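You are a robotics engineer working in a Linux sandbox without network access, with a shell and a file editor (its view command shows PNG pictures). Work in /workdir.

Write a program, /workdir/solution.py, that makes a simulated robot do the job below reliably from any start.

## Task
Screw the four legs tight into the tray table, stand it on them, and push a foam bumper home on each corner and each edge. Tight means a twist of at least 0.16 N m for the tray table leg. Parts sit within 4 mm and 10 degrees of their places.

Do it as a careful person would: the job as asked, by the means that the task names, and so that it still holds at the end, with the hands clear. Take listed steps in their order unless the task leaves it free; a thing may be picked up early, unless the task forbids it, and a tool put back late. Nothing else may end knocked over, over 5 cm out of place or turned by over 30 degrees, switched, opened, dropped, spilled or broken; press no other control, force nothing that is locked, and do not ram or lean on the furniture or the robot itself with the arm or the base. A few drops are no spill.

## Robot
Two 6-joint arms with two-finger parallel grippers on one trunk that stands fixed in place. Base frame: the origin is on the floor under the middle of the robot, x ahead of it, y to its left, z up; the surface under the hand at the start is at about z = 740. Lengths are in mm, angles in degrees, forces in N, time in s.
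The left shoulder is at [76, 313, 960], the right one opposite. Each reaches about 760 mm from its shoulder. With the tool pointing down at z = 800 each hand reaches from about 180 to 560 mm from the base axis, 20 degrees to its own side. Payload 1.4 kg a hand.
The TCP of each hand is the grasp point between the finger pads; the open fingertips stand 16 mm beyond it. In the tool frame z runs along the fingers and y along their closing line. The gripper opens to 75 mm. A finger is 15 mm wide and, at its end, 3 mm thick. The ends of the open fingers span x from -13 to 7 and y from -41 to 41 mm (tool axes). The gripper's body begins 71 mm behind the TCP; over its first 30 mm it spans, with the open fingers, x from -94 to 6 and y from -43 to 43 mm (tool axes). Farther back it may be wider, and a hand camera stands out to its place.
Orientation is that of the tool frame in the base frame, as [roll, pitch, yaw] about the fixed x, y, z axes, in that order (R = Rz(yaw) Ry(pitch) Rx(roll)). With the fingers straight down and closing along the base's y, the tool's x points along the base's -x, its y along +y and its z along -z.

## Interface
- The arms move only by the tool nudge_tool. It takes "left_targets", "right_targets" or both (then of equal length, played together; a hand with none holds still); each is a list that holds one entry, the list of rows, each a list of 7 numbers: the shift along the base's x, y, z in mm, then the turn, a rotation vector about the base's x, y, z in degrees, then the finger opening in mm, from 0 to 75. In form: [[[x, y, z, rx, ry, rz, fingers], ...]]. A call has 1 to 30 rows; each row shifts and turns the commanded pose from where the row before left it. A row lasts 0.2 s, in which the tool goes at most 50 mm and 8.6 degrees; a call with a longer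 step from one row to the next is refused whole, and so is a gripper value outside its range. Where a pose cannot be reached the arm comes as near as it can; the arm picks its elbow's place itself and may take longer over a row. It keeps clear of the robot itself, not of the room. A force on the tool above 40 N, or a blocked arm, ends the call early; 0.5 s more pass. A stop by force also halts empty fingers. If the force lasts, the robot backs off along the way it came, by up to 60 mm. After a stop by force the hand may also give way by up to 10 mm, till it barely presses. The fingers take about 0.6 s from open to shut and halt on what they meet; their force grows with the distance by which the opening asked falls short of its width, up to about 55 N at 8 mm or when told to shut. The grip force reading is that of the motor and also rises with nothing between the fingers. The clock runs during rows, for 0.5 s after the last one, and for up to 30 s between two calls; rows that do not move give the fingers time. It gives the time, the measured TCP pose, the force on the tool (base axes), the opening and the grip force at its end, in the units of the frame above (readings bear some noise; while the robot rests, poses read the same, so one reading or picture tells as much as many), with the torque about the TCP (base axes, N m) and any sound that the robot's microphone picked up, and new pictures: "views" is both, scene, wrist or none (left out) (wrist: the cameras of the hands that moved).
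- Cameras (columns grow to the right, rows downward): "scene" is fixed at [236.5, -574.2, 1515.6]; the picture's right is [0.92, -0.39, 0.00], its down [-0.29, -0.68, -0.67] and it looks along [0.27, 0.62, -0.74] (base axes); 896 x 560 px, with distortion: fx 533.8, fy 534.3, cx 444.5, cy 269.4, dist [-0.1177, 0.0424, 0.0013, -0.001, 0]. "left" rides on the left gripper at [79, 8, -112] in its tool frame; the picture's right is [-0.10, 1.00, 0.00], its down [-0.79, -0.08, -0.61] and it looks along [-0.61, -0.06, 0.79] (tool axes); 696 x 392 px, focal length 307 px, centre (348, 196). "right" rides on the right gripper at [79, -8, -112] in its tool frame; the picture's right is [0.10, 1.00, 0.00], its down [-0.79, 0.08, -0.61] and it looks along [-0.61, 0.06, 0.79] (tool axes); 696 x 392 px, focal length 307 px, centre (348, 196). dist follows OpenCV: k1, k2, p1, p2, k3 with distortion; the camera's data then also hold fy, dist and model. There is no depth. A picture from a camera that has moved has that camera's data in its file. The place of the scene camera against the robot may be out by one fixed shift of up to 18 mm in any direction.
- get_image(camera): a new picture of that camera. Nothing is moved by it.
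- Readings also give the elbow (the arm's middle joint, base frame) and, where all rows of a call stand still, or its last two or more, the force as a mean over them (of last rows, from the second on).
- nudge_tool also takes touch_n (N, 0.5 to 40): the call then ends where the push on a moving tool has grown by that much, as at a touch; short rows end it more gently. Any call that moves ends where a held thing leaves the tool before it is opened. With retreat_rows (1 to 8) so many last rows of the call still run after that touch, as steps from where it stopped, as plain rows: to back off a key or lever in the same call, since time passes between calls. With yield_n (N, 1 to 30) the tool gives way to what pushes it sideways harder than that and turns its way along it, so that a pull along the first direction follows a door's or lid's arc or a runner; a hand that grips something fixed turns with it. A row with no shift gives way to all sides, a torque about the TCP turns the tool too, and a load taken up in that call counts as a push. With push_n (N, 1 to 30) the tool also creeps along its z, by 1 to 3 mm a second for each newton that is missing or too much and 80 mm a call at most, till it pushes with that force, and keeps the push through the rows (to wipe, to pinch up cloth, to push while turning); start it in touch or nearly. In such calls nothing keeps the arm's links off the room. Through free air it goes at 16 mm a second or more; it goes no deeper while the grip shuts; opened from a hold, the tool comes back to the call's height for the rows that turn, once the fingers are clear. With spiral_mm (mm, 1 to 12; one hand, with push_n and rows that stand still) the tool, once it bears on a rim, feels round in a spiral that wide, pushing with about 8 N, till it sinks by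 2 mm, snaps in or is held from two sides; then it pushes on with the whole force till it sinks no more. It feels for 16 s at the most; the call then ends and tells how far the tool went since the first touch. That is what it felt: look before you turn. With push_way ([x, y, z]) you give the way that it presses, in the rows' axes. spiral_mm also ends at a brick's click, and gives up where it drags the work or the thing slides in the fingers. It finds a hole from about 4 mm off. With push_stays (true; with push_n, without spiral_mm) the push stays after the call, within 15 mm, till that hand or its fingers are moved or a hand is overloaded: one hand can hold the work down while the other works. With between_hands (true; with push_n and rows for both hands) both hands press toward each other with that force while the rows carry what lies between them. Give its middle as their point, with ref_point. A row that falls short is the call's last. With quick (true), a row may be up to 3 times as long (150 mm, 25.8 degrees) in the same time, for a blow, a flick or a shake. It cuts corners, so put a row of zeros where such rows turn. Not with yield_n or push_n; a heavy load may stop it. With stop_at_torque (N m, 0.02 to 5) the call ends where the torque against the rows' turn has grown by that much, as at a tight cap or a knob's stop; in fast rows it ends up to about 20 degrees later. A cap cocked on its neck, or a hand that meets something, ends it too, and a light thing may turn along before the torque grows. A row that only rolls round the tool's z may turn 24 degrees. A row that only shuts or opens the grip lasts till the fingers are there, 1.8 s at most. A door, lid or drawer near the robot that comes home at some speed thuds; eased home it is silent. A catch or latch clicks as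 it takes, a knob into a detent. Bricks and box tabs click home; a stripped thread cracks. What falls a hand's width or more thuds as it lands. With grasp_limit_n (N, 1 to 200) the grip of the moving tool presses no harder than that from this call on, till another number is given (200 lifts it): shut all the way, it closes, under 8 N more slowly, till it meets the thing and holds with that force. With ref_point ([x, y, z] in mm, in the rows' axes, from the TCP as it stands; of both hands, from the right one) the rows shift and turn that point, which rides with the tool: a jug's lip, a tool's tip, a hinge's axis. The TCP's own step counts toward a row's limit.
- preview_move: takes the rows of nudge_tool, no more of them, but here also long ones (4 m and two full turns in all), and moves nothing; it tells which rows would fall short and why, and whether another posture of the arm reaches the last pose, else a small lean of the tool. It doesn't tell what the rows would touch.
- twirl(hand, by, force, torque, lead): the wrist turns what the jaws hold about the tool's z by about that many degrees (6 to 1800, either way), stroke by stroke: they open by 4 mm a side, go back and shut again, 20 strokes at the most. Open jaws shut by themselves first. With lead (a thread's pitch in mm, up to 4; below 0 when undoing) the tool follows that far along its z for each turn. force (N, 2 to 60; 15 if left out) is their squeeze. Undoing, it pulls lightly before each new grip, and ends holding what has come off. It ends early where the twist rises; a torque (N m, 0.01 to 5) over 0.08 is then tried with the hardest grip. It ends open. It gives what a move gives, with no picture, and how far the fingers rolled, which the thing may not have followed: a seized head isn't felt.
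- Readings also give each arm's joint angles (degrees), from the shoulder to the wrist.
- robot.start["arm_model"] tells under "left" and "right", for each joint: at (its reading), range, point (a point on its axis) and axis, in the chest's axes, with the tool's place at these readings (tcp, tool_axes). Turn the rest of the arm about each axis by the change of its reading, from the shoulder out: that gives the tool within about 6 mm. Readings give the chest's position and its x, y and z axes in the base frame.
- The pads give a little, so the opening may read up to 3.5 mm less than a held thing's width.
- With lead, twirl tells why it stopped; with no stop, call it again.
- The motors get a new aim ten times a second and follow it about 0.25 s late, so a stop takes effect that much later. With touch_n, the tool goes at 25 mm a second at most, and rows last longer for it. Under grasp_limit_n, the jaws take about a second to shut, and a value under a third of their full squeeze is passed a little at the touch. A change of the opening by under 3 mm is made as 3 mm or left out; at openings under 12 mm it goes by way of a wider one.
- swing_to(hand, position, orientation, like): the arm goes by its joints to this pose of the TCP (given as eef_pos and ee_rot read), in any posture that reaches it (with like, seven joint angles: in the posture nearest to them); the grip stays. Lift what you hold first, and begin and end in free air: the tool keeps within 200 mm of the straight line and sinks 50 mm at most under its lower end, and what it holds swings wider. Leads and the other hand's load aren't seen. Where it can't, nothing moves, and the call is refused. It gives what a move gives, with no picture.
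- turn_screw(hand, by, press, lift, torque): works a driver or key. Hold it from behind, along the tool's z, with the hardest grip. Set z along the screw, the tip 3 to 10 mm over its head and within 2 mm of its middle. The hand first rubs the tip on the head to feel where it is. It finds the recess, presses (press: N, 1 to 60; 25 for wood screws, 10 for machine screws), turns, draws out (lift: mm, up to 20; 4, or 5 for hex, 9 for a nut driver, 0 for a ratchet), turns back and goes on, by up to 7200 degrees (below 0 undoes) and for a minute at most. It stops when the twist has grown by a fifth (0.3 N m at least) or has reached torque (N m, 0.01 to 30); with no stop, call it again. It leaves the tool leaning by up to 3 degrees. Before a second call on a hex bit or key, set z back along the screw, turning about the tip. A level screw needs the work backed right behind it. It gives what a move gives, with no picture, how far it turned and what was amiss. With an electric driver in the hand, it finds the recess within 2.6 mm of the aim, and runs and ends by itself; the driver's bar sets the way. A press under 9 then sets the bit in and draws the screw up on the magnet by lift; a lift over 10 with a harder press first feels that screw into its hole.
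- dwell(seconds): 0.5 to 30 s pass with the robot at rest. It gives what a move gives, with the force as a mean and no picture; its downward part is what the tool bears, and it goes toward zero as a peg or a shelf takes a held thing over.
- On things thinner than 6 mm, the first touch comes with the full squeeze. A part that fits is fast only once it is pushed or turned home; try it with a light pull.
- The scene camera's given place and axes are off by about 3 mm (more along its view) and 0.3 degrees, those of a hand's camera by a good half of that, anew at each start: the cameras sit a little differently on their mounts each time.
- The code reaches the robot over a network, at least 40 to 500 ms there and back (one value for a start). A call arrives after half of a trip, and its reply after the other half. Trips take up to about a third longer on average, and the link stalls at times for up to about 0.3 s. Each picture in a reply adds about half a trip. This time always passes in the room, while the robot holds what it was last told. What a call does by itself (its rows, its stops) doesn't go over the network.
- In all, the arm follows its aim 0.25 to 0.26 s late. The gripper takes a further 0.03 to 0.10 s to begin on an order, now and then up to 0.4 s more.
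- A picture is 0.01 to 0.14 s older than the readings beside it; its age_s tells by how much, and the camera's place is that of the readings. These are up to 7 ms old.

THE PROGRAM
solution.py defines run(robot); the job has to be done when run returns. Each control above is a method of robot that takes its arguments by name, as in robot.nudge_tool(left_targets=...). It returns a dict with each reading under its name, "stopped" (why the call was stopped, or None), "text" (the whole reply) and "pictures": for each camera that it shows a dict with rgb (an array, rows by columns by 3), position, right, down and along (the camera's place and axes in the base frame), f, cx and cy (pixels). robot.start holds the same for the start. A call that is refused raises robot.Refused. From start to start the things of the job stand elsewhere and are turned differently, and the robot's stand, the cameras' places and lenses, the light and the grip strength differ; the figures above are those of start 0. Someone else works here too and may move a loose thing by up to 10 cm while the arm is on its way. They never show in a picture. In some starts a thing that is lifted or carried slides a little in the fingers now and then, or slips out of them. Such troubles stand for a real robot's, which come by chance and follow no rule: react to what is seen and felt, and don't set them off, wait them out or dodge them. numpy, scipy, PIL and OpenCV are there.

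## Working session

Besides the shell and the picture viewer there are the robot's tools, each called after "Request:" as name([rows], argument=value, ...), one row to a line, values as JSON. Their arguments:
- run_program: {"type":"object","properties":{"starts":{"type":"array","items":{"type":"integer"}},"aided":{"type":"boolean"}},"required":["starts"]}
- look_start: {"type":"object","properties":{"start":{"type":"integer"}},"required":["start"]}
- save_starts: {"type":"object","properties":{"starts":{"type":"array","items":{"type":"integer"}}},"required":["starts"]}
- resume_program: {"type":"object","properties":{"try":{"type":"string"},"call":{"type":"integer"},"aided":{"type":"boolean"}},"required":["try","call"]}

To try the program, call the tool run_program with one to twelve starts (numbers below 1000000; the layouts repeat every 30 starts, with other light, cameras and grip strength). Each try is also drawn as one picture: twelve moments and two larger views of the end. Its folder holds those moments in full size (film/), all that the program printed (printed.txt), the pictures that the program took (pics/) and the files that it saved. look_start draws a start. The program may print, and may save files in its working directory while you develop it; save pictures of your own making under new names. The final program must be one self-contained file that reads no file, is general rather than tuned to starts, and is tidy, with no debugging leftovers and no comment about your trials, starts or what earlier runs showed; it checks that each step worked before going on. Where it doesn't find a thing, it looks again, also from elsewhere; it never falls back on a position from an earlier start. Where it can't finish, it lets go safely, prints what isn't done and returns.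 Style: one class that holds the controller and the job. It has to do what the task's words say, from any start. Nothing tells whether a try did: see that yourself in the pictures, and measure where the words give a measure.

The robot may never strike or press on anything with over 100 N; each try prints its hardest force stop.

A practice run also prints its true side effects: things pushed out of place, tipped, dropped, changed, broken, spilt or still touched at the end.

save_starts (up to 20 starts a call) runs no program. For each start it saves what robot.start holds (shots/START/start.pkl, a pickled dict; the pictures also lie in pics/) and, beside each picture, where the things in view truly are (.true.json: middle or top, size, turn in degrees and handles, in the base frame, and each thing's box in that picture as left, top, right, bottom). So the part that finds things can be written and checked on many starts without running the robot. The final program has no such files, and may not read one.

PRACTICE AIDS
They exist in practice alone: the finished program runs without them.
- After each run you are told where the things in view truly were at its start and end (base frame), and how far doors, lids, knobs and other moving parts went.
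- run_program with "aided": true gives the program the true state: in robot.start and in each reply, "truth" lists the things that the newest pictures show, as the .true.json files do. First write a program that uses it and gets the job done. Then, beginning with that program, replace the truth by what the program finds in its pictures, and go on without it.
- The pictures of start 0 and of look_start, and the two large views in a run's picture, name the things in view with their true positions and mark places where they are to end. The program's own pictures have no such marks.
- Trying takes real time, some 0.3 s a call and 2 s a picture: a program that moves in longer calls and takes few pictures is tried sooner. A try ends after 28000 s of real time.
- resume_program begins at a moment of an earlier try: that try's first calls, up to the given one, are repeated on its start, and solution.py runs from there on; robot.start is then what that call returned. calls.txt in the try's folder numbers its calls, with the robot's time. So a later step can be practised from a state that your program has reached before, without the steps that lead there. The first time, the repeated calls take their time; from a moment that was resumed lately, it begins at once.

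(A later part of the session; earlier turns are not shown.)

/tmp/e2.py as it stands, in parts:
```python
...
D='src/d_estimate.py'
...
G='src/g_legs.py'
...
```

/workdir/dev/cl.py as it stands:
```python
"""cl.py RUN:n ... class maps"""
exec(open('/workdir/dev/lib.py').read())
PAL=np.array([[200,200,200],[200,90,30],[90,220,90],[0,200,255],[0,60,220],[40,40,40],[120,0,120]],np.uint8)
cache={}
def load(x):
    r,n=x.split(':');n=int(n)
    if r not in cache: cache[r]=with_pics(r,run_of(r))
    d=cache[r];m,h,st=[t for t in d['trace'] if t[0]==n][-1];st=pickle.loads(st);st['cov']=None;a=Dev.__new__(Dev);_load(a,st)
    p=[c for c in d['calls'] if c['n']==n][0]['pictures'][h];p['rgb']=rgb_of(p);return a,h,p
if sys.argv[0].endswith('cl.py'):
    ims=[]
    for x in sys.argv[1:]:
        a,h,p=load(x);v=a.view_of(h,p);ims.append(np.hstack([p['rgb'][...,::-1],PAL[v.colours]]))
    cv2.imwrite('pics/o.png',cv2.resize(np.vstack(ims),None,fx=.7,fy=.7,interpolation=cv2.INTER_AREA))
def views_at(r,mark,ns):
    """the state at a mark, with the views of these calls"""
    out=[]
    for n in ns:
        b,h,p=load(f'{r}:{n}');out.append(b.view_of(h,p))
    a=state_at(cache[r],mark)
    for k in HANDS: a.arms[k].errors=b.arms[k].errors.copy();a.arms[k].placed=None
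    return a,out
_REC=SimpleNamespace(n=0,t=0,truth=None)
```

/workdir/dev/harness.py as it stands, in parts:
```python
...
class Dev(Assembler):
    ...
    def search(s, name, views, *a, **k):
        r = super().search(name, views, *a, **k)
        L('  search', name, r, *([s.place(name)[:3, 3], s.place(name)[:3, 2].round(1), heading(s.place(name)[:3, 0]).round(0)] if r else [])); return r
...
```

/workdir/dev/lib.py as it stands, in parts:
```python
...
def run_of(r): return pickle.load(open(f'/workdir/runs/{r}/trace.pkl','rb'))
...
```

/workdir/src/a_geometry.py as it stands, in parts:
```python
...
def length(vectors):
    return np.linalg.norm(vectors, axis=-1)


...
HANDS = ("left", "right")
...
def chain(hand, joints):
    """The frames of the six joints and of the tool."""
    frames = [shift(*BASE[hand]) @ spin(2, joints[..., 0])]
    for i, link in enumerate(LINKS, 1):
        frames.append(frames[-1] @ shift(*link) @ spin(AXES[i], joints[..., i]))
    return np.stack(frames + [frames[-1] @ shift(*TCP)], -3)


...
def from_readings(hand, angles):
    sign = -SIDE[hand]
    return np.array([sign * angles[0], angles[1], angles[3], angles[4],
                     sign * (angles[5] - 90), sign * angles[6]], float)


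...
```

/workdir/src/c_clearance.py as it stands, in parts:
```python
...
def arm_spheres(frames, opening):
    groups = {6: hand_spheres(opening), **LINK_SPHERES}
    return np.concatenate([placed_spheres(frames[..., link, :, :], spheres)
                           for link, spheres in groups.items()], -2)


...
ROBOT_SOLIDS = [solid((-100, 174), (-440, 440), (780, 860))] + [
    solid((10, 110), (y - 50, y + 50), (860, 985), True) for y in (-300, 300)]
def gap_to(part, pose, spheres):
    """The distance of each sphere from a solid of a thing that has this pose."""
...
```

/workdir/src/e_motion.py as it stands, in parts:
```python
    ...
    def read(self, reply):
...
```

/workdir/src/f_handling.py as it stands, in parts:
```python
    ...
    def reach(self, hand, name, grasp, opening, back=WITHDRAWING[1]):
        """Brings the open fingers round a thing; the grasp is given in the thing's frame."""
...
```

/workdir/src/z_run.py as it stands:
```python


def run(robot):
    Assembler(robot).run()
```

```bash
cd /workdir; cat > /tmp/t.py <<'EOF'
exec(open('/workdir/dev/cl.py').read())
import re,glob
def nominal(c): return {h:arm_spheres(chain(h,from_readings(h,c[h+'_joint angles'])),c[h+'_grip_width']) for h in HANDS}
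names=['f']*34+['body']*9+['motor','br1','br2','cam']+['upper']*3+['fore']*5+['wrist']*3
for r in sorted(glob.glob('runs/053_*')):
    d=run_of(r[5:]);last=-9
    for c in d['calls']:
        m=re.search(r'(\w+) hand out of reach.*?: the arm (.{10,40}); short by ([\d.]+) mm and ([\d.]+)',c['text'])
        if m and c['n']>last+3:
            last=c['n'];S=nominal(c);D=length(S['left'][:,None,:3]-S['right'][None,:,:3])-S['left'][:,None,3]-S['right'][None,:,3];i,j=np.unravel_index(D.argmin(),D.shape)
            h=m[1];G=np.array([gap_to(p,np.eye(4),S[h]) for p in ROBOT_SOLIDS]);G[1:,47:50]=99;k,l=np.unravel_index(G.argmin(),G.shape)
            print(r[14:],c['n'],h[0],m[2][-9:],m[3],m[4],*(['| arms',round(D.min()),names[i],names[j]] if 'other' in m[2] else ['| body',k,round(G.min()),names[l],S[h][l].round(),from_readings(h,c[h+'_joint angles']).round()]))
    hp=[re.search(r'hardest press[^\n]*',c['text']) for c in d['calls'][-1:]]
    if hp[0]: print('   ',hp[0][0])
EOF
python3 /tmp/t.py; grep -E "^\[(29[0-9]|30[0-2]) " runs/053_start5/log.txt | grep -v -E "FAILED|look" | cut -c1-200
```

```text
0 458 l ot's body 5.0 1.0 | body 2 9 body [136. 302. 981.  17.] [ 24. -37. 149.  70.  39.  79.]
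0 466 l ot's body 6.0 1.0 | body 2 11 body [138. 305. 970.  17.] [ 24. -34. 151.  68.  39.  82.]
0 758 r other arm 10.0 2.0 | arms -4 cam body
1 129 l other arm 9.0 2.0 | arms 42 wrist upper
1 181 l s posture 0.0 3.0 | body 1 99 upper [ 145.  246. 1068.   48.] [-33.  37.  81.  63.  -3.  55.]
1 504 r ot's body 6.0 1.0 | body 0 38 f [112.  26. 900.   2.] [ 80.   2. 117.  46.  13.  86.]
1 634 l ot's body 5.0 1.0 | body 2 46 cam [  90.  307. 1061.   30.] [ 36. -28. 133.  70.  37.   7.]
2 509 l other arm 14.0 0.0 | arms -1 cam wrist
2 518 r ot's body 10.0 2.0 | body 1 99 upper [  60. -299. 1094.   48.] [ 78.  -8. 118.  40.   8.  74.]
3 492 l other arm 13.0 3.0 | arms 62 wrist fore
3 501 r other arm 3.0 1.0 | arms 56 wrist fore
3 511 r other arm 3.0 1.0 | arms 41 wrist fore
3 515 r other arm 4.0 1.0 | arms 44 wrist fore
3 521 r other arm 3.0 1.0 | arms 43 wrist fore
3 560 l other arm 5.0 1.0 | arms 43 body upper
3 590 r other arm 3.0 1.0 | arms 51 body upper
4 302 l other arm 10.0 2.0 | arms 41 fore wrist
4 315 r other arm 8.0 0.0 | arms 39 fore wrist
4 377 l other arm 16.0 4.0 | arms -6 cam body
4 383 r ot's body 7.0 1.0 | body 0 52 cam [201. -22. 938.  30.] [ 57.  14. 113.  12.  21.  23.]
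5 286 r ot's body 4.0 1.0 | body 0 60 cam [152. 101. 950.  30.] [ 63.  18. 112.  16.  25.  79.]
5 296 r ot's body 39.0 7.0 | body 0 60 cam [152. 101. 950.  30.] [ 63.  18. 112.  16.  25.  79.]
5 300 r other arm 13.0 0.0 | arms 47 wrist wrist
    hardest press of base, trunk or arm so far: 39 N
7 488 l ot's body 4.0 1.0 | body 0 14 f [170. -80. 876.   2.] [-88.  32.  89.  60. -18.  76.]
8 173 r other arm 18.0 3.0 | arms 34 f f
8 187 r other arm 19.0 4.0 | arms 33 f f
8 200 r other arm 19.0 4.0 | arms 33 f f
8 213 r other arm 3.0 0.0 | arms 34 f f
8 226 r other arm 19.0 4.0 | arms 33 f f
8 240 r other arm 19.0 4.0 | arms 33 f f
8 253 r other arm 19.0 4.0 | arms 33 f f
8 267 r other arm 17.0 3.0 | arms 35 f f
[294 892]   grip left 0 -> 26.9 8.4
[298 904] REFUSED swing_to it found no way there; nothing moved
[300 908] STOPPED stopped in row 4 (right hand): the arm was blocked (forearm on the other arm); the commanded pose is now the measured one
[301 909] MISHAP a move was stopped: stopped in row 4 (right hand): the arm was blocked (forearm on the other arm); the commanded pose is now the measured one ['next_bumper_step', 'fit_bumper', 'hold_
[301 909] MARK let_go 
```

```bash
cd /workdir; ls; wc -l src/*.py; cat build.py; cat src/a_*.py
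```

```text
build.py
dev
k0.py
lg.sh
maps.py
pics
runs
shots
solution.py
src
start0
summ.py
   366 src/a_geometry.py
   244 src/b_pictures.py
   174 src/c_clearance.py
   427 src/d_estimate.py
   356 src/e_motion.py
   195 src/f_handling.py
   290 src/g_legs.py
   171 src/h_turn.py
   315 src/i_bumpers.py
    88 src/j_job.py
     4 src/z_run.py
  2630 total
"""build.py [final | MAIN [run call]]"""
import sys,glob,pickle,zlib,base64
src=''.join(open(f).read() for f in sorted(glob.glob('/workdir/src/[a-y]_*.py')))
if sys.argv[1]=='final': src+=open('/workdir/src/z_run.py').read()
else:
    src+=open('/workdir/dev/harness.py').read()+open(f'/workdir/dev/{sys.argv[1]}.py').read()
    if len(sys.argv)>2:
        n=int(sys.argv[3]);m=pickle.load(open(f'/workdir/runs/{sys.argv[2]}/trace.pkl','rb'))['marks'][n]
        src+=f'\nRESUME=({n},{base64.b64encode(zlib.compress(m))!r})\n'
compile(src,'solution.py','exec');open('/workdir/solution.py','w').write(src);print(len(src.split('\n')),'lines')
"""Assembles a tray table: four legs, a turn onto its feet, eight foam bumpers.

Lengths are in mm, angles in degrees, forces in N.  Poses are 4 x 4 matrices, and most helpers
take whole stacks of them.  One Kalman filter holds the errors of both arms and the poses of all
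things; the hand cameras feed it with the outlines that they see.
"""
from types import SimpleNamespace

import cv2
import numpy as np
from scipy import ndimage
from scipy.spatial import ConvexHull
from scipy.spatial.transform import Rotation

RAD = np.pi / 180
X, Y, Z = np.eye(3)

# ---------------------------------------------------------------------------------------- poses


def shift(x, y, z):
    offset = np.stack(np.broadcast_arrays(x, y, z), -1)
    pose = np.tile(np.eye(4), offset.shape[:-1] + (1, 1))
    pose[..., :3, 3] = offset
    return pose


def spin(axis, angle):
    """A turn about the x (0), y (1) or z (2) axis."""
    angle = np.asarray(angle, float) * RAD
    pose = np.tile(np.eye(4), angle.shape + (1, 1))
    i, j = (axis + 1) % 3, (axis + 2) % 3
    pose[..., i, i] = pose[..., j, j] = np.cos(angle)
    pose[..., j, i] = np.sin(angle)
    pose[..., i, j] = -np.sin(angle)
    return pose


def motion(twist):
    """The pose for a shift and a rotation vector."""
    pose = shift(*twist[:3])
    pose[:3, :3] = Rotation.from_rotvec(twist[3:], degrees=True).as_matrix()
    return pose


def difference(target, pose):
    """The shift and the rotation vector, in base axes, that take pose to target."""
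    turn = target[..., :3, :3] @ np.swapaxes(pose[..., :3, :3], -1, -2)
    return np.concatenate([target[..., :3, 3] - pose[..., :3, 3],
                           Rotation.from_matrix(turn).as_rotvec(degrees=True)], -1)


def moved(pose, twist):
    """The pose shifted and turned about its own origin, in base axes."""
    return shift(*pose[:3, 3]) @ motion(np.asarray(twist, float)) @ shift(*-pose[:3, 3]) @ pose


def inverse(pose):
    return np.linalg.inv(pose)


def carry(pose, points):
    return points @ np.swapaxes(pose[..., :3, :3], -1, -2) + pose[..., None, :3, 3]


def adjoint(pose):
    """Takes a twist in the pose's frame to the frame that the pose is given in."""
    matrix = np.kron(np.eye(2), pose[:3, :3])
    matrix[:3, 3:] = np.cross(pose[:3, 3], pose[:3, :3].T).T * RAD
    return matrix


def length(vectors):
    return np.linalg.norm(vectors, axis=-1)


def unit(vectors):
    return vectors / np.maximum(length(vectors), 1e-9)[..., None]


def heading(vector):
    return np.arctan2(vector[..., 1], vector[..., 0]) / RAD


def wrapped(angle, period=360):
    return (angle + period / 2) % period - period / 2


def aligning(vector, target):
    """The smallest rotation vector that takes one direction to another."""
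    axis = np.cross(vector, target)
    return unit(axis) * np.arctan2(length(axis), vector @ target) / RAD


def grid(*values):
    """All combinations of the given values, as one flat array for each."""
    return [axis.ravel().astype(float) for axis in np.meshgrid(*values, indexing="ij")]


# ----------------------------------------------------------------------------------------- arms

HANDS = ("left", "right")
OTHER = {"left": "right", "right": "left"}
SIDE = {"left": 1.0, "right": -1.0}
BASE = {hand: np.array([60.0, 300 * SIDE[hand], 960.0]) for hand in HANDS}
LINKS = ((20, 0, 0), (0, 0, 264), (-60, 0, 245), (0, 0, 74), (0, 0, 0))
AXES = (2, 1, 1, 1, 0, 2)
TCP = (44, 0, 166.3)
LOWEST = np.array([-146, -86, 16, -87.5, -84, -117.0])
HIGHEST = np.array([146, 116, 173, 87.5, 84, 117.0])
STIFFNESS = np.array([80, 80, 80, 9.5, 9.5, 9.5]) * RAD
FRICTION = np.array([0.4, 1.1, 0.9, 0.7, 0.7, 0.7])
IDLE_FRICTION, LOADED_FRICTION = np.array([0.3, 0.7, 0.55, 0.6, 0.5, 0.4]), 0.08 / STIFFNESS
LEAD_ROWS = np.array([0, 0, 0, 1.0, 1.0, 1.0])
FLEX = 0.06

# An arm's errors: joint zeros, sag under weight, backlash, slow drift, its base, its camera.
ZERO, SAG, PLAY, DRIFT, FOOT, MOUNT = (slice(6 * i, 6 * i + 6) for i in range(6))
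ERROR_MEAN = np.array([[0, 0, 0, 0, 0, 0], [0, 0.04, -0.05, 0.7, 0.9, 0],
                       [-0.15, -0.08, 0, -0.08, -0.1, -0.29], [0, 0, 0, 0, 0, 0],
                       [0, 0, 0, 0, -0.8, -0.2], [0, 0, 0, 0, 0, 0]]).ravel()
ERROR_SPREAD = np.array([[0.7, 1.2, 1.5, 3.5, 2.8, 2.8], [0.01, 0.08, 0.08, 0.5, 0.5, 0.3],
                         [0.1, 0.1, 0.1, 0.1, 0.1, 0.15], [0.05, 0.06, 0.06, 0.13, 0.13, 0.18],
                         [14, 10, 6, 1, 1, 1], [1.2, 1.2, 1.2, 0.2, 0.2, 0.2]]).ravel()


def chain(hand, joints):
    """The frames of the six joints and of the tool."""
    frames = [shift(*BASE[hand]) @ spin(2, joints[..., 0])]
    for i, link in enumerate(LINKS, 1):
        frames.append(frames[-1] @ shift(*link) @ spin(AXES[i], joints[..., i]))
    return np.stack(frames + [frames[-1] @ shift(*TCP)], -3)


def tool(hand, joints):
    return chain(hand, joints)[..., 6, :, :]


def solve(hand, pose):
    """The joint angles for a tool pose; a pose that is too far gets a straight elbow."""
    x, y, z = np.moveaxis((pose @ inverse(shift(*TCP)))[..., :3, 3] - BASE[hand], -1, 0)
    swivel = np.arctan2(y, x) / RAD
    local = spin(2, -swivel) @ pose
    pitch = (np.arctan2(local[..., 0, 2], local[..., 2, 2]) / RAD + 60) % 360 - 60
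    side = np.arcsin(np.clip(-local[..., 1, 2], -1, 1)) / RAD
    roll = np.arctan2(local[..., 1, 0], local[..., 1, 1]) / RAD
    out, up = np.hypot(x, y) - 20 - 74 * np.sin(pitch * RAD), z - 74 * np.cos(pitch * RAD)
    fore = np.hypot(60, 245)
    bend = np.arccos(np.clip((out ** 2 + up ** 2 - 264 ** 2 - fore ** 2) / (528 * fore), -1, 1))
    shoulder = (np.arctan2(out, up) - np.arctan2(fore * np.sin(bend), 264 + fore * np.cos(bend)))
    shoulder, elbow = shoulder / RAD, (bend + np.arctan2(60, 245)) / RAD
    return np.stack([swivel, shoulder, elbow, pitch - shoulder - elbow, side, roll], -1)


def slack(joints):
    """How far the nearest joint is from its limit."""
    return np.minimum(joints - LOWEST, HIGHEST - joints).min(-1)


def joint_axes(frames):
    return np.stack([frames[..., i, :3, axis] for i, axis in enumerate(AXES)], -2)


def torques(frames, point, force):
    """The joint torques, in N m, of a force that acts at a point."""
    lever = np.asarray(point)[..., None, :] - frames[..., :6, :3, 3]
    moment = np.cross(lever, np.asarray(force, float)[..., None, :])
    return (joint_axes(frames) * moment).sum(-1) / 1000


def own_weight(frames):
    """The joint torques from the weight of the arm."""
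    masses = ((1, 1.5, (0, 0, 132)), (2, 1.0, (-30, 0, 122)), (3, 0.45, (0, 0, 37)),
              (4, 0.4, (0, 0, 15)), (5, 0.75, (8, 0, 65)))
    return sum(torques(frames, (frames[..., link, :, :] @ shift(*middle))[..., :3, 3],
                       -9.81 * mass * Z) * (np.arange(6) <= link) for link, mass, middle in masses)


def from_readings(hand, angles):
    sign = -SIDE[hand]
    return np.array([sign * angles[0], angles[1], angles[3], angles[4],
                     sign * (angles[5] - 90), sign * angles[6]], float)


def read_pose(reply, hand):
    pose = shift(*reply[hand + "_eef_pos"])
    pose[:3, :3] = Rotation.from_euler("xyz", reply[hand + "_ee_rot"], degrees=True).as_matrix()
    return pose


def to_readings(hand, joints):
    sign = -SIDE[hand]
    return [float(angle) for angle in (sign * joints[0], joints[1], 0, joints[2], joints[3],
                                       sign * joints[4] + 90, sign * joints[5])]


def pointing_down(yaw, lean=0.0, side=0.0):
    """Fingers down with the camera behind them as seen along yaw, leaned by two angles."""
    return spin(2, yaw) @ spin(1, 180 - np.asarray(lean, float)) @ spin(0, side)


# --------------------------------------------------------------------------------------- things

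DESK, BOARD_TOP = 740.0, 746.0
PLAIN, BLUE, FOAM, WOOD, LEG_WOOD, DARK, HIDDEN = range(7)
EDGE_BIAS = np.array([0, 1.0, 0.3, -0.15, 0.2, 0.2, 0])
BOARD_HALF, TRAY_HALF = np.array([175.0, 420.0]), np.array([165.0, 115.0, 6.0])
STUDS = np.array([[117, 67, 7.0], [-117, 67, 7], [-117, -67, 7], [117, -67, 7]])
LEG_RADIUS, FOOT_RADIUS, LEG_HALF, STUD_LENGTH, PLATE_RADIUS = 16.0, 14.0, 65.0, 15.0, 20.7
FOAM_BACK, FOAM_LIP, FOAM_WIDTH, FOAM_HALF, FOAM_OPENING = 11.0, 19.0, 30.0, 16.0, 46.0
LEG_OPENING, GRASP_OPENING, TOP_GRIP, TRAY_FRICTION, THREAD = 54.0, 45.0, 25.0, 3.5, 4 * 360
TABLE_WEIGHT, TABLE_CENTRE, ON_EDGE, PIVOT_FRICTION = 8.0, np.array([[0, 0, 23.0]]), 104.5, 160.0
TABLE_HEIGHT = BOARD_TOP + 137.3
TABLE_SECTION = np.array([[0, side * y, z] for side in (-1, 1) for y, z in ((115, -6), (115, 6), (81, 137.0))])


def block(xs, ys, zs):
    return np.stack(grid(xs, ys, zs), -1)


def drum(radii, zs, middle=(0, 0)):
    angles = np.arange(32) * np.pi / 16
    (angle, z), radius = grid(angles, zs), grid(angles, radii)[1]
    return np.stack([middle[0] + radius * np.cos(angle), middle[1] + radius * np.sin(angle), z], -1)


def convex(corners, colour):
    """A convex piece: its planes, and points on its edges with the normals on both sides."""
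    hull = ConvexHull(corners)
    samples = []
    for face, neighbours in enumerate(hull.neighbors):
        for k, other in enumerate(neighbours):
            normals = hull.equations[[face, other], :3]
            if other > face and normals[0] @ normals[1] < 0.9999:
                a, b = corners[np.delete(hull.simplices[face], k)]
                count = max(1, round(length(b - a) / 4))
                samples += [[a + (b - a) * (i + 0.5) / count, (b - a) / count, *normals,
                             unit(normals.sum(0))] for i in range(count)]
    middle = corners.mean(0)
    return SimpleNamespace(planes=np.unique(hull.equations.round(4), axis=0), colour=colour,
                           samples=np.array(samples), middle=middle,
                           radius=length(corners - middle).max())


def plate_rim(centre):
    """The circle where the tray's wood ends at a stud's plate."""
    angle = np.arange(32) * np.pi / 16
    radial = np.stack([np.cos(angle), np.sin(angle), 0 * angle], -1)
    samples = np.stack([centre - Z / 2 + PLATE_RADIUS * radial, np.cross(Z, radial) * 4,
                        0 * radial + Z, 0 * radial, -radial], 1)
    return SimpleNamespace(planes=None, colour=WOOD, samples=samples)


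def foam_pieces(end, is_corner=False):
    """Two lips and a back along x; the slot's floor lies at y = 0 and it opens to +y."""
    def line(y, z):
        if not is_corner:
            return [(-end, y, z), (end, y, z)]
        if y >= 0:
            return [(y, y, z), (end, y, z)]
        return [(y * np.sin(a), y * np.cos(a), z) for a in (0, np.pi / 8, np.pi / 4)] + [(end, y, z)]

    cos, sin = np.cos(np.linspace(0, np.pi / 2, 5)), np.sin(np.linspace(0, np.pi / 2, 5))
    lip = np.concatenate([np.c_[1.2 - 12 * cos, 4 + 12 * sin], np.c_[13.6 + 5 * cos, 11 + 5 * sin],
                          np.c_[13.6 + 5 * cos, 11 - 5 * sin][1:]])
    back = np.stack(grid((-10.8, 0), (-5, 5)), -1)
    return [np.concatenate([line(y, z) for y, z in profile]) for profile in (lip, lip * [1, -1], back)]


def rolling(table, angles):
    """The poses of the table as it rolls over its long edges and feet, without sliding."""
    poses = [table]
    for turned in table @ spin(0, angles):
        points = carry(turned, TABLE_SECTION)
        lowest = np.argmin(points[:, 2])
        offset = carry(poses[-1], TABLE_SECTION)[lowest] - points[lowest]
        poses.append(shift(*offset[:2], BOARD_TOP - points[lowest, 2]) @ turned)
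    return np.array(poses[1:])


def solid(xs, ys, zs, is_round=False, frame=np.eye(4)):
    """A box or an upright drum that the arms keep clear of."""
    spans = np.array([xs, ys, zs], float)
    return SimpleNamespace(frame=frame @ shift(*spans.mean(1)), half=np.ptp(spans, axis=1) / 2,
                           is_round=is_round)


def shape(pieces, solids, rests, spacing=10):
    """A kind of thing.  Rests are the ways it can lie on a level at z = 0."""
    seen = [piece for piece in pieces if piece.colour != PLAIN]
    samples = np.concatenate([piece.samples for piece in seen])
    colours = np.concatenate([[piece.colour] * len(piece.samples) for piece in seen])
    inside = samples[:, 0] - samples[:, 4] * spacing / 4
    if spacing > 30:
        inside[::2] = 0.7 * inside[::2] + 0.3 * inside.mean(0)
    chosen, distance = [], length(inside)
    for _ in range(56):
        chosen.append(np.argmax(distance))
        distance = np.minimum(distance, length(inside - inside[chosen[-1]]))
    spheres = []
    for part in solids:
        radius = max(part.half.min(), 12 if part.half.max() > 12 else 0)
        centres = block(*(np.linspace(-1, 1, int(np.ceil(span / radius * 1.6)) + 1) * span
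                          for span in np.maximum(part.half - radius - 2, 0)))
        spheres.append(np.c_[carry(part.frame, centres), np.full(len(centres), radius + 2)])
    return SimpleNamespace(pieces=pieces, samples=samples, colours=colours, solids=solids,
                           probes=inside[chosen], probe_colours=colours[chosen], rests=rests,
                           spheres=np.concatenate(spheres or [np.zeros((0, 4))]), spacing=spacing)


def make_shapes():
    across, tall, wide = (-FOAM_BACK, FOAM_LIP), (-FOAM_HALF, FOAM_HALF), (-LEG_RADIUS, LEG_RADIUS)
    flat, on_back = shift(0, 0, FOAM_HALF), shift(0, 0, FOAM_BACK) @ spin(0, 90)
    shapes = {}
    for kind, half in (("long bumper", 113), ("short bumper", 63)):
        shapes[kind] = shape([convex(piece, FOAM) for piece in foam_pieces(half)],
                             [solid((-half, half), across, tall)],
                             [flat, on_back, shift(0, 0, FOAM_LIP) @ spin(0, -90)])
    arm = foam_pieces(49, True)
    shapes["corner bumper"] = shape(
        [convex(piece, FOAM) for piece in arm + [piece[:, [1, 0, 2]] for piece in arm]],
        [solid((-FOAM_BACK, 49), across, tall), solid(across, (-FOAM_BACK, 49), tall)],
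        [flat, on_back, shift(0, 0, 47) @ spin(0, -90) @ spin(2, 45)], spacing=8)
    shapes["leg"] = shape(
        [convex(drum((LEG_RADIUS, FOOT_RADIUS), (-LEG_HALF, 53)), LEG_WOOD),
         convex(drum((FOOT_RADIUS + 0.2, FOOT_RADIUS, FOOT_RADIUS - 1.2), (53, 63.8, LEG_HALF)), DARK)],
        [solid(wide, wide, (-LEG_HALF, LEG_HALF), True)],
        [shift(0, 0, 14) @ spin(0, 90), shift(0, 0, 30) @ spin(0, 70), shift(0, 0, 30) @ spin(0, 110),
         shift(0, 0, LEG_HALF), shift(0, 0, LEG_HALF) @ spin(0, 180)])
    slab = np.concatenate([block((-165, 165), (-115, 115), (-4, 4)),
                           block((-163.2, 163.2), (-113.2, 113.2), (-6, 6))])
    shapes["tray"] = shape(
        [convex(slab, WOOD)] + [convex(drum([PLATE_RADIUS] * 2, (6, 7), stud), PLAIN) for stud in STUDS]
        + [plate_rim(stud) for stud in STUDS],
        [solid((-165, 165), (-115, 115), (-6, 6))]
        + [solid((x - 4, x + 4), (y - 4, y + 4), (z, z + STUD_LENGTH), True) for x, y, z in STUDS],
        [shift(0, 0, 6), *rolling(shift(0, 0, BOARD_TOP), [ON_EDGE, 180, -ON_EDGE])], spacing=22)
    for rest in shapes["tray"].rests[1:]:
        rest[:3, 3] = (rest[2, 3] - BOARD_TOP) * Z
    shapes["board"] = shape([convex(block((-175, 175), (-420, 420), (-6, 0)), BLUE)], [],
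                            [np.eye(4)], spacing=40)
    sheet = shift(-96, 0, DESK - BOARD_TOP) @ spin(1, 26.8)
    drawings = ([(193, 193), (155, 224), (76, 193), (113, 163)], [(47, 90), (16, 108), (-46, 84), (-22, 63)],
                [(-85, 100), (-185, 100), (-185, 32), (-85, 32)])
    shapes["leaflet"] = shape(
        [convex(carry(sheet, block((0.5, 1), (-210, 210), (0, 297))), PLAIN)]
        + [convex(carry(sheet, np.array([(x, y, z) for x in (0, 0.3) for y, z in drawing])), WOOD)
           for drawing in drawings],
        [solid((-2, 70), (-211, 211), (-40, 298), frame=sheet)], [np.eye(4)], spacing=25)
    return shapes


SHAPES = make_shapes()
PARTS = (["tray"] + [f"{kind} {i + 1}" for kind, count in
                     (("long bumper", 2), ("short bumper", 2), ("corner bumper", 4), ("leg", 4))
                     for i in range(count)])
EDGES, CORNERS, LEGS = PARTS[1:5], PARTS[5:9], PARTS[9:]
BUMPERS = CORNERS + EDGES


# The places of the bumpers in the tray's frame, the way each goes on, and the half turn that leaves it the same.
SEATS = {kind: spin(0, 180) @ shift(*np.transpose(spots), 0) @ spin(2, turns) for kind, spots, turns in (
    ("corner bumper", [(-165, -115), (165, -115), (165, 115), (-165, 115)], [0, 90, 180, 270]),
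    ("long bumper", [(0, -115), (0, 115)], [0, 180]), ("short bumper", [(165, 0), (-165, 0)], [90, 270]))}
INWARD = {"corner bumper": unit(X + Y), "long bumper": Y, "short bumper": Y}
FLIPPED = {kind: motion(np.r_[0, 0, 0, 180 * way]) for kind, way in INWARD.items()}
```

```bash
cd /workdir; cat src/c_*.py
```

```text
# ------------------------------------------------------------------------------------ clearance

# Spheres as (x, z, radius) in a finger's plane, and as (x, y, z, radius) in the frames of the links.
FINGER_SPHERES = np.array([
    [-2, 14, 1.6], [6, 14, 1.6], [-8, 5, 2], [6, 5, 2], [-13, -3, 2.3], [5.5, -3, 2.3],
    [-19, -12, 2.8], [-7, -12, 2.8], [5, -12, 2.8], [-29, -28, 6], [-13, -28, 6], [2, -28, 6],
    [-42, -50, 11], [-22, -50, 11], [-3, -50, 11], [-64, -64, 11], [-84, -68, 11]])
BODY_SPHERES = np.array([[x, y, -86, 17] for x in (-79, -44, -9) for y in (-28, 0, 28)]
                        + [[-44, 0, -122, 34], [15, 0, -125, 16], [48, 0, -125, 16], [88, 0, -125, 30]])
LINK_SPHERES = {1: np.array([[0, 0, z, 48] for z in (135, 200, 264)]),
                2: np.array([[-60, 0, z, 40] for z in (20, 75, 130, 185, 240)]),
                3: np.array([[0, 0, 37, 38], [-35, 0, 70, 34], [0, 0, 74, 38]])}


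def hand_spheres(opening):
    """The spheres, as rows of place and radius, that cover a hand; the fingers' come first."""
    x, z, radius = FINGER_SPHERES.T
    return np.concatenate([np.c_[x, side * (opening / 2 + radius), z, radius] for side in (-1, 1)]
                          + [BODY_SPHERES])


def arm_spheres(frames, opening):
    groups = {6: hand_spheres(opening), **LINK_SPHERES}
    return np.concatenate([placed_spheres(frames[..., link, :, :], spheres)
                           for link, spheres in groups.items()], -2)


def placed_spheres(pose, spheres):
    centres = carry(pose, spheres[..., :3])
    return np.concatenate([centres, np.broadcast_to(spheres[..., 3:], centres.shape[:-1] + (1,))], -1)


ROBOT_SOLIDS = [solid((-100, 174), (-440, 440), (780, 860))] + [
    solid((10, 110), (y - 50, y + 50), (860, 985), True) for y in (-300, 300)]


def gap_to(part, pose, spheres):
    """The distance of each sphere from a solid of a thing that has this pose."""
    local = np.abs(carry(inverse(pose @ part.frame), spheres[..., :3]))
    excess = local - part.half
    if part.is_round:
        excess = np.stack([length(local[..., :2]) - part.half[0], excess[..., 2]], -1)
    return length(np.maximum(excess, 0)) + np.minimum(excess.max(-1), 0) - spheres[..., 3]


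def between(first, second):
    """The least distance between two sets of spheres."""
    offsets = first[..., :, None, :] - second[..., None, :, :] * [1, 1, 1, -1]
    return (length(offsets[..., :3]) - offsets[..., 3]).min((-1, -2))


def subdivided(path, step):
    """A path of joint angles with no joint moving by more than step from point to point."""
    counts = np.ceil(np.abs(np.diff(path, axis=0)).max(1) / step + 1e-6).astype(int)
    return np.concatenate([path[:1]] + [np.linspace(a, b, count + 1)[1:]
                                        for a, b, count in zip(path, path[1:], counts)])


def straight(start, end, count):
    """Poses on the straight way from start, which is left out, to end."""
    twist = difference(end, start)
    return np.array([moved(start, twist * (i + 1) / count) for i in range(count)])


FINGER_TAPER = 28.0
PUSH_OPENING = {"corner bumper": 28.0, "long bumper": 0.0, "short bumper": 0.0}


def tip_height(poses, opening):
    """The height at which the fingers end."""
    spheres = placed_spheres(poses, hand_spheres(opening)[:2 * len(FINGER_SPHERES)])
    return (spheres[..., 2] - spheres[..., 3]).min(-1)


def gap_to_kind(kind, poses, opening):
    """The distance of a hand at these poses from a thing of this kind that lies at the origin."""
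    spheres = placed_spheres(poses, hand_spheres(opening))
    return np.min([gap_to(part, np.eye(4), spheres) for part in SHAPES[kind].solids], (0, 2))


def bumper_grasps(kind):
    """Grasps across an upright bumper with their costs, and for each the way that brings it onto the rim.

    Tilted, the part of the slot that is farthest from the fingers slides down the rim till its upper
    lip lands on the top, and is then pressed on.  The held part stays out, so that there is room for
    the inner finger.  An edge bumper's end goes on just short of the corner bumper and then slides
    up to it.  The ways and their forces are in the frame of the bumper's place.
    """
    is_corner, half = kind == "corner bumper", SHAPES[kind].solids[0].half[0]
    spots = [37] if is_corner else (-45, -25, -5) if half > 100 else (-45, -33)
    along, lean, roll = grid(spots, np.arange(-60, 61, 7.5), (0, 180))
    grasps = shift(along, 4, 0) @ pointing_down(0, lean) @ spin(2, roll)
    grasps = grasps @ shift(0, 0, (tip_height(grasps, FOAM_OPENING) + 10) / np.cos(lean * RAD))
    # Each step: along, out, up, tilt, share of the yaw; then the forces along, inward and down.
    if is_corner:
        mirror, lip, yaw = np.eye(4)[[1, 0, 2, 3]], shift(40, FOAM_LIP, TRAY_HALF[2]), 0 * along
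        grasps = mirror @ grasps @ np.diag([1, -1, 1, 1])
        steps = [(-29, 34, 40, 9, 0, 0, 0, 0), (-27, 24, 6, 9, 0, 0, 0, 0), (-29, 17, 7, 9, 0, 0, 1.5, 0),
                 (-29, 16, -1, 9, 0, 0, 2, 3.5), (-29, 11, 0, 3, 0, 0, 4, 3), (-29, 2, 0, 0, 0, 0, 5, 1)]
    else:
        mirror, lip = np.diag([-1, 1, 1, 1]), shift(half, FOAM_LIP, TRAY_HALF[2])
        yaw = np.arcsin(26 / (half - along - 14)) / RAD
        steps = [(0, 36, 40, 9, 0, 0, 0, 0), (0, 33, 5, 9, 0, 0, 0, 0), (-2, 25, 8, 9, 1, 0, 0, 0),
                 (-1, 17, 8, 9, 1, 0, 1, 0), (0, 16, -2, 9, 1, 0, 1.5, 3), (0, 11, -1, 3, 1, 0, 2.5, 2.5),
                 (1, 2, 0, 0, 1, 0, 3.5, 0.5), (4, 2, 0, 0, 1, 6, 2.5, 0)]
    steps = np.array(steps, float)
    aside, out, up, tilt, askew = steps.T[:5]
    turns = np.outer(yaw, askew)
    ways = (shift(aside - FOAM_WIDTH * np.sin(turns * RAD), -out, up) @ lip @ spin(2, turns) @ spin(0, -tilt)
            @ inverse(lip))
    forces = steps[:, 5:] * [1, 1, -1]
    entries = [SimpleNamespace(poses=flip @ ways[i] @ flip, forces=forces @ flip[:3, :3], lip=(flip @ lip)[:3, 3],
                               grasp=flip @ grasps[i] @ np.diag([1, np.linalg.det(flip), 1, 1]),
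                               cost=(lean[i] / 50) ** 2 + (not is_corner) * (half - along[i]) / 100)
               for flip in (np.eye(4), mirror) for i in np.flatnonzero(gap_to_kind(kind, grasps, 38) > 0)]
    return SimpleNamespace(**{key: np.array([vars(entry)[key] for entry in entries]) for key in vars(entries[0])})


def bumper_touches(kind):
    """Poses in which the fingers' edges touch an upright bumper's back, how they overhang it, and their costs."""
    opening = PUSH_OPENING[kind]
    turn, lean, side, roll = grid([0] if opening else (-25, 0, 25), np.arange(-37.5, 46, 7.5),
                                  np.arange(-24, 25, 8), (0, 180))
    overhang = np.where(roll, 0, FINGER_TAPER) - lean
    poses = pointing_down(heading(INWARD[kind]) + turn, lean, side) @ spin(2, roll)
    tips = np.interp(overhang, (-35, -15), (-5, -10 if opening else -22)) - opening / 2 * np.abs(poses[:, 2, 1])
    poses = shift(0, 0, tips - tip_height(poses, opening)) @ shift(*-70 * INWARD[kind]) @ poses
    for _ in range(12):
        poses = shift(*np.outer(INWARD[kind], gap_to_kind(kind, poses, opening))) @ poses
    costs = (np.maximum(overhang, -10 - overhang).clip(0) / 20) ** 2 + (side / (16 if opening else 30)) ** 2 + (turn / 35) ** 2
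    keep = (overhang < 40) & (length(poses[:, :2, 3]) < 32)
    return poses[keep], overhang[keep], costs[keep]


def push_line(kind, lying, endwise):
    """How to push a bumper that lies like this from its place: on which face, which ways, and to where.

    An edge bumper that lies askew is pushed where its lips meet the rim.  If its free end has then
    not cleared the corner bumper, it is pushed endwise.
    """
    inward, half, tip = INWARD[kind], SHAPES[kind].solids[0].half[0], np.sign(lying[1, 0])
    line = SimpleNamespace(face=np.eye(4), inward=inward, goal=np.eye(4), share=1,
                           sliding=unit(inward - np.minimum(lying[:3, 3], 0) * (inward > 0)))
    if kind != "corner bumper" and abs(lying[1, 0]) > 0.04:
        if endwise:
            return SimpleNamespace(face=shift(tip * (FOAM_BACK - half), -4, 0) @ spin(2, -90 * tip), inward=tip * X,
                                   goal=lying @ shift(5 * tip, 0, 0), share=0.65, sliding=tip * lying[:3, 0])
        line.face = shift(np.clip((-15 - lying[1, 3]) / lying[1, 0], -half / 3, half / 3), 0, 0)
        line.sliding = inward
    return line


def bumper_stops(kind):
    """Poses, from its place, in which a bumper comes to a stop on the rim."""
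    if kind == "corner bumper":
        angle = np.array([-20, -10, 0, 10, 20])
        out = 49 * np.sin(angle * RAD)
        ramp = out * np.tan(angle * RAD)
        return shift(np.where(angle < 0, out, ramp), np.where(angle < 0, ramp, -out), 0) @ spin(2, angle)
    first, last = -np.transpose([(0, 0), (0, 9), (9, 0), (0, 20), (20, 0), (9, 9), (0, 32), (32, 0)])
    return shift(0, (first + last) / 2, 0) @ spin(2, (last - first) / (2 * SHAPES[kind].solids[0].half[0] * RAD))


ENTRIES = {kind: bumper_grasps(kind) for kind in SEATS}
TOUCHES = {kind: bumper_touches(kind) for kind in SEATS}
PUSHES, STEADYING, HOLD_DOWN, COUNTER = (18.0, 23.0, 27.0, 31.0), 15.0, 26.0, 0.5
PATIENCE = 22
WITHDRAWING = shift(0, 0, np.array([0, -45]))
MIRROR = {"left": np.ones(6), "right": np.array([-1, 1, 1, 1, -1, -1.0])}
PARKED = np.array([35, -15, 100, 80, 0, 0.0])
SURVEY = np.array([[-30, 0, 90, 80, 0, 0], [-25, 27, 62, 80, -40, 100], [30, 15, 90, 80, 20, 60],
                   [15, 15, 90, 80, 40, -60], [-15, 30, 75, 80, -40, -100.0]])
```

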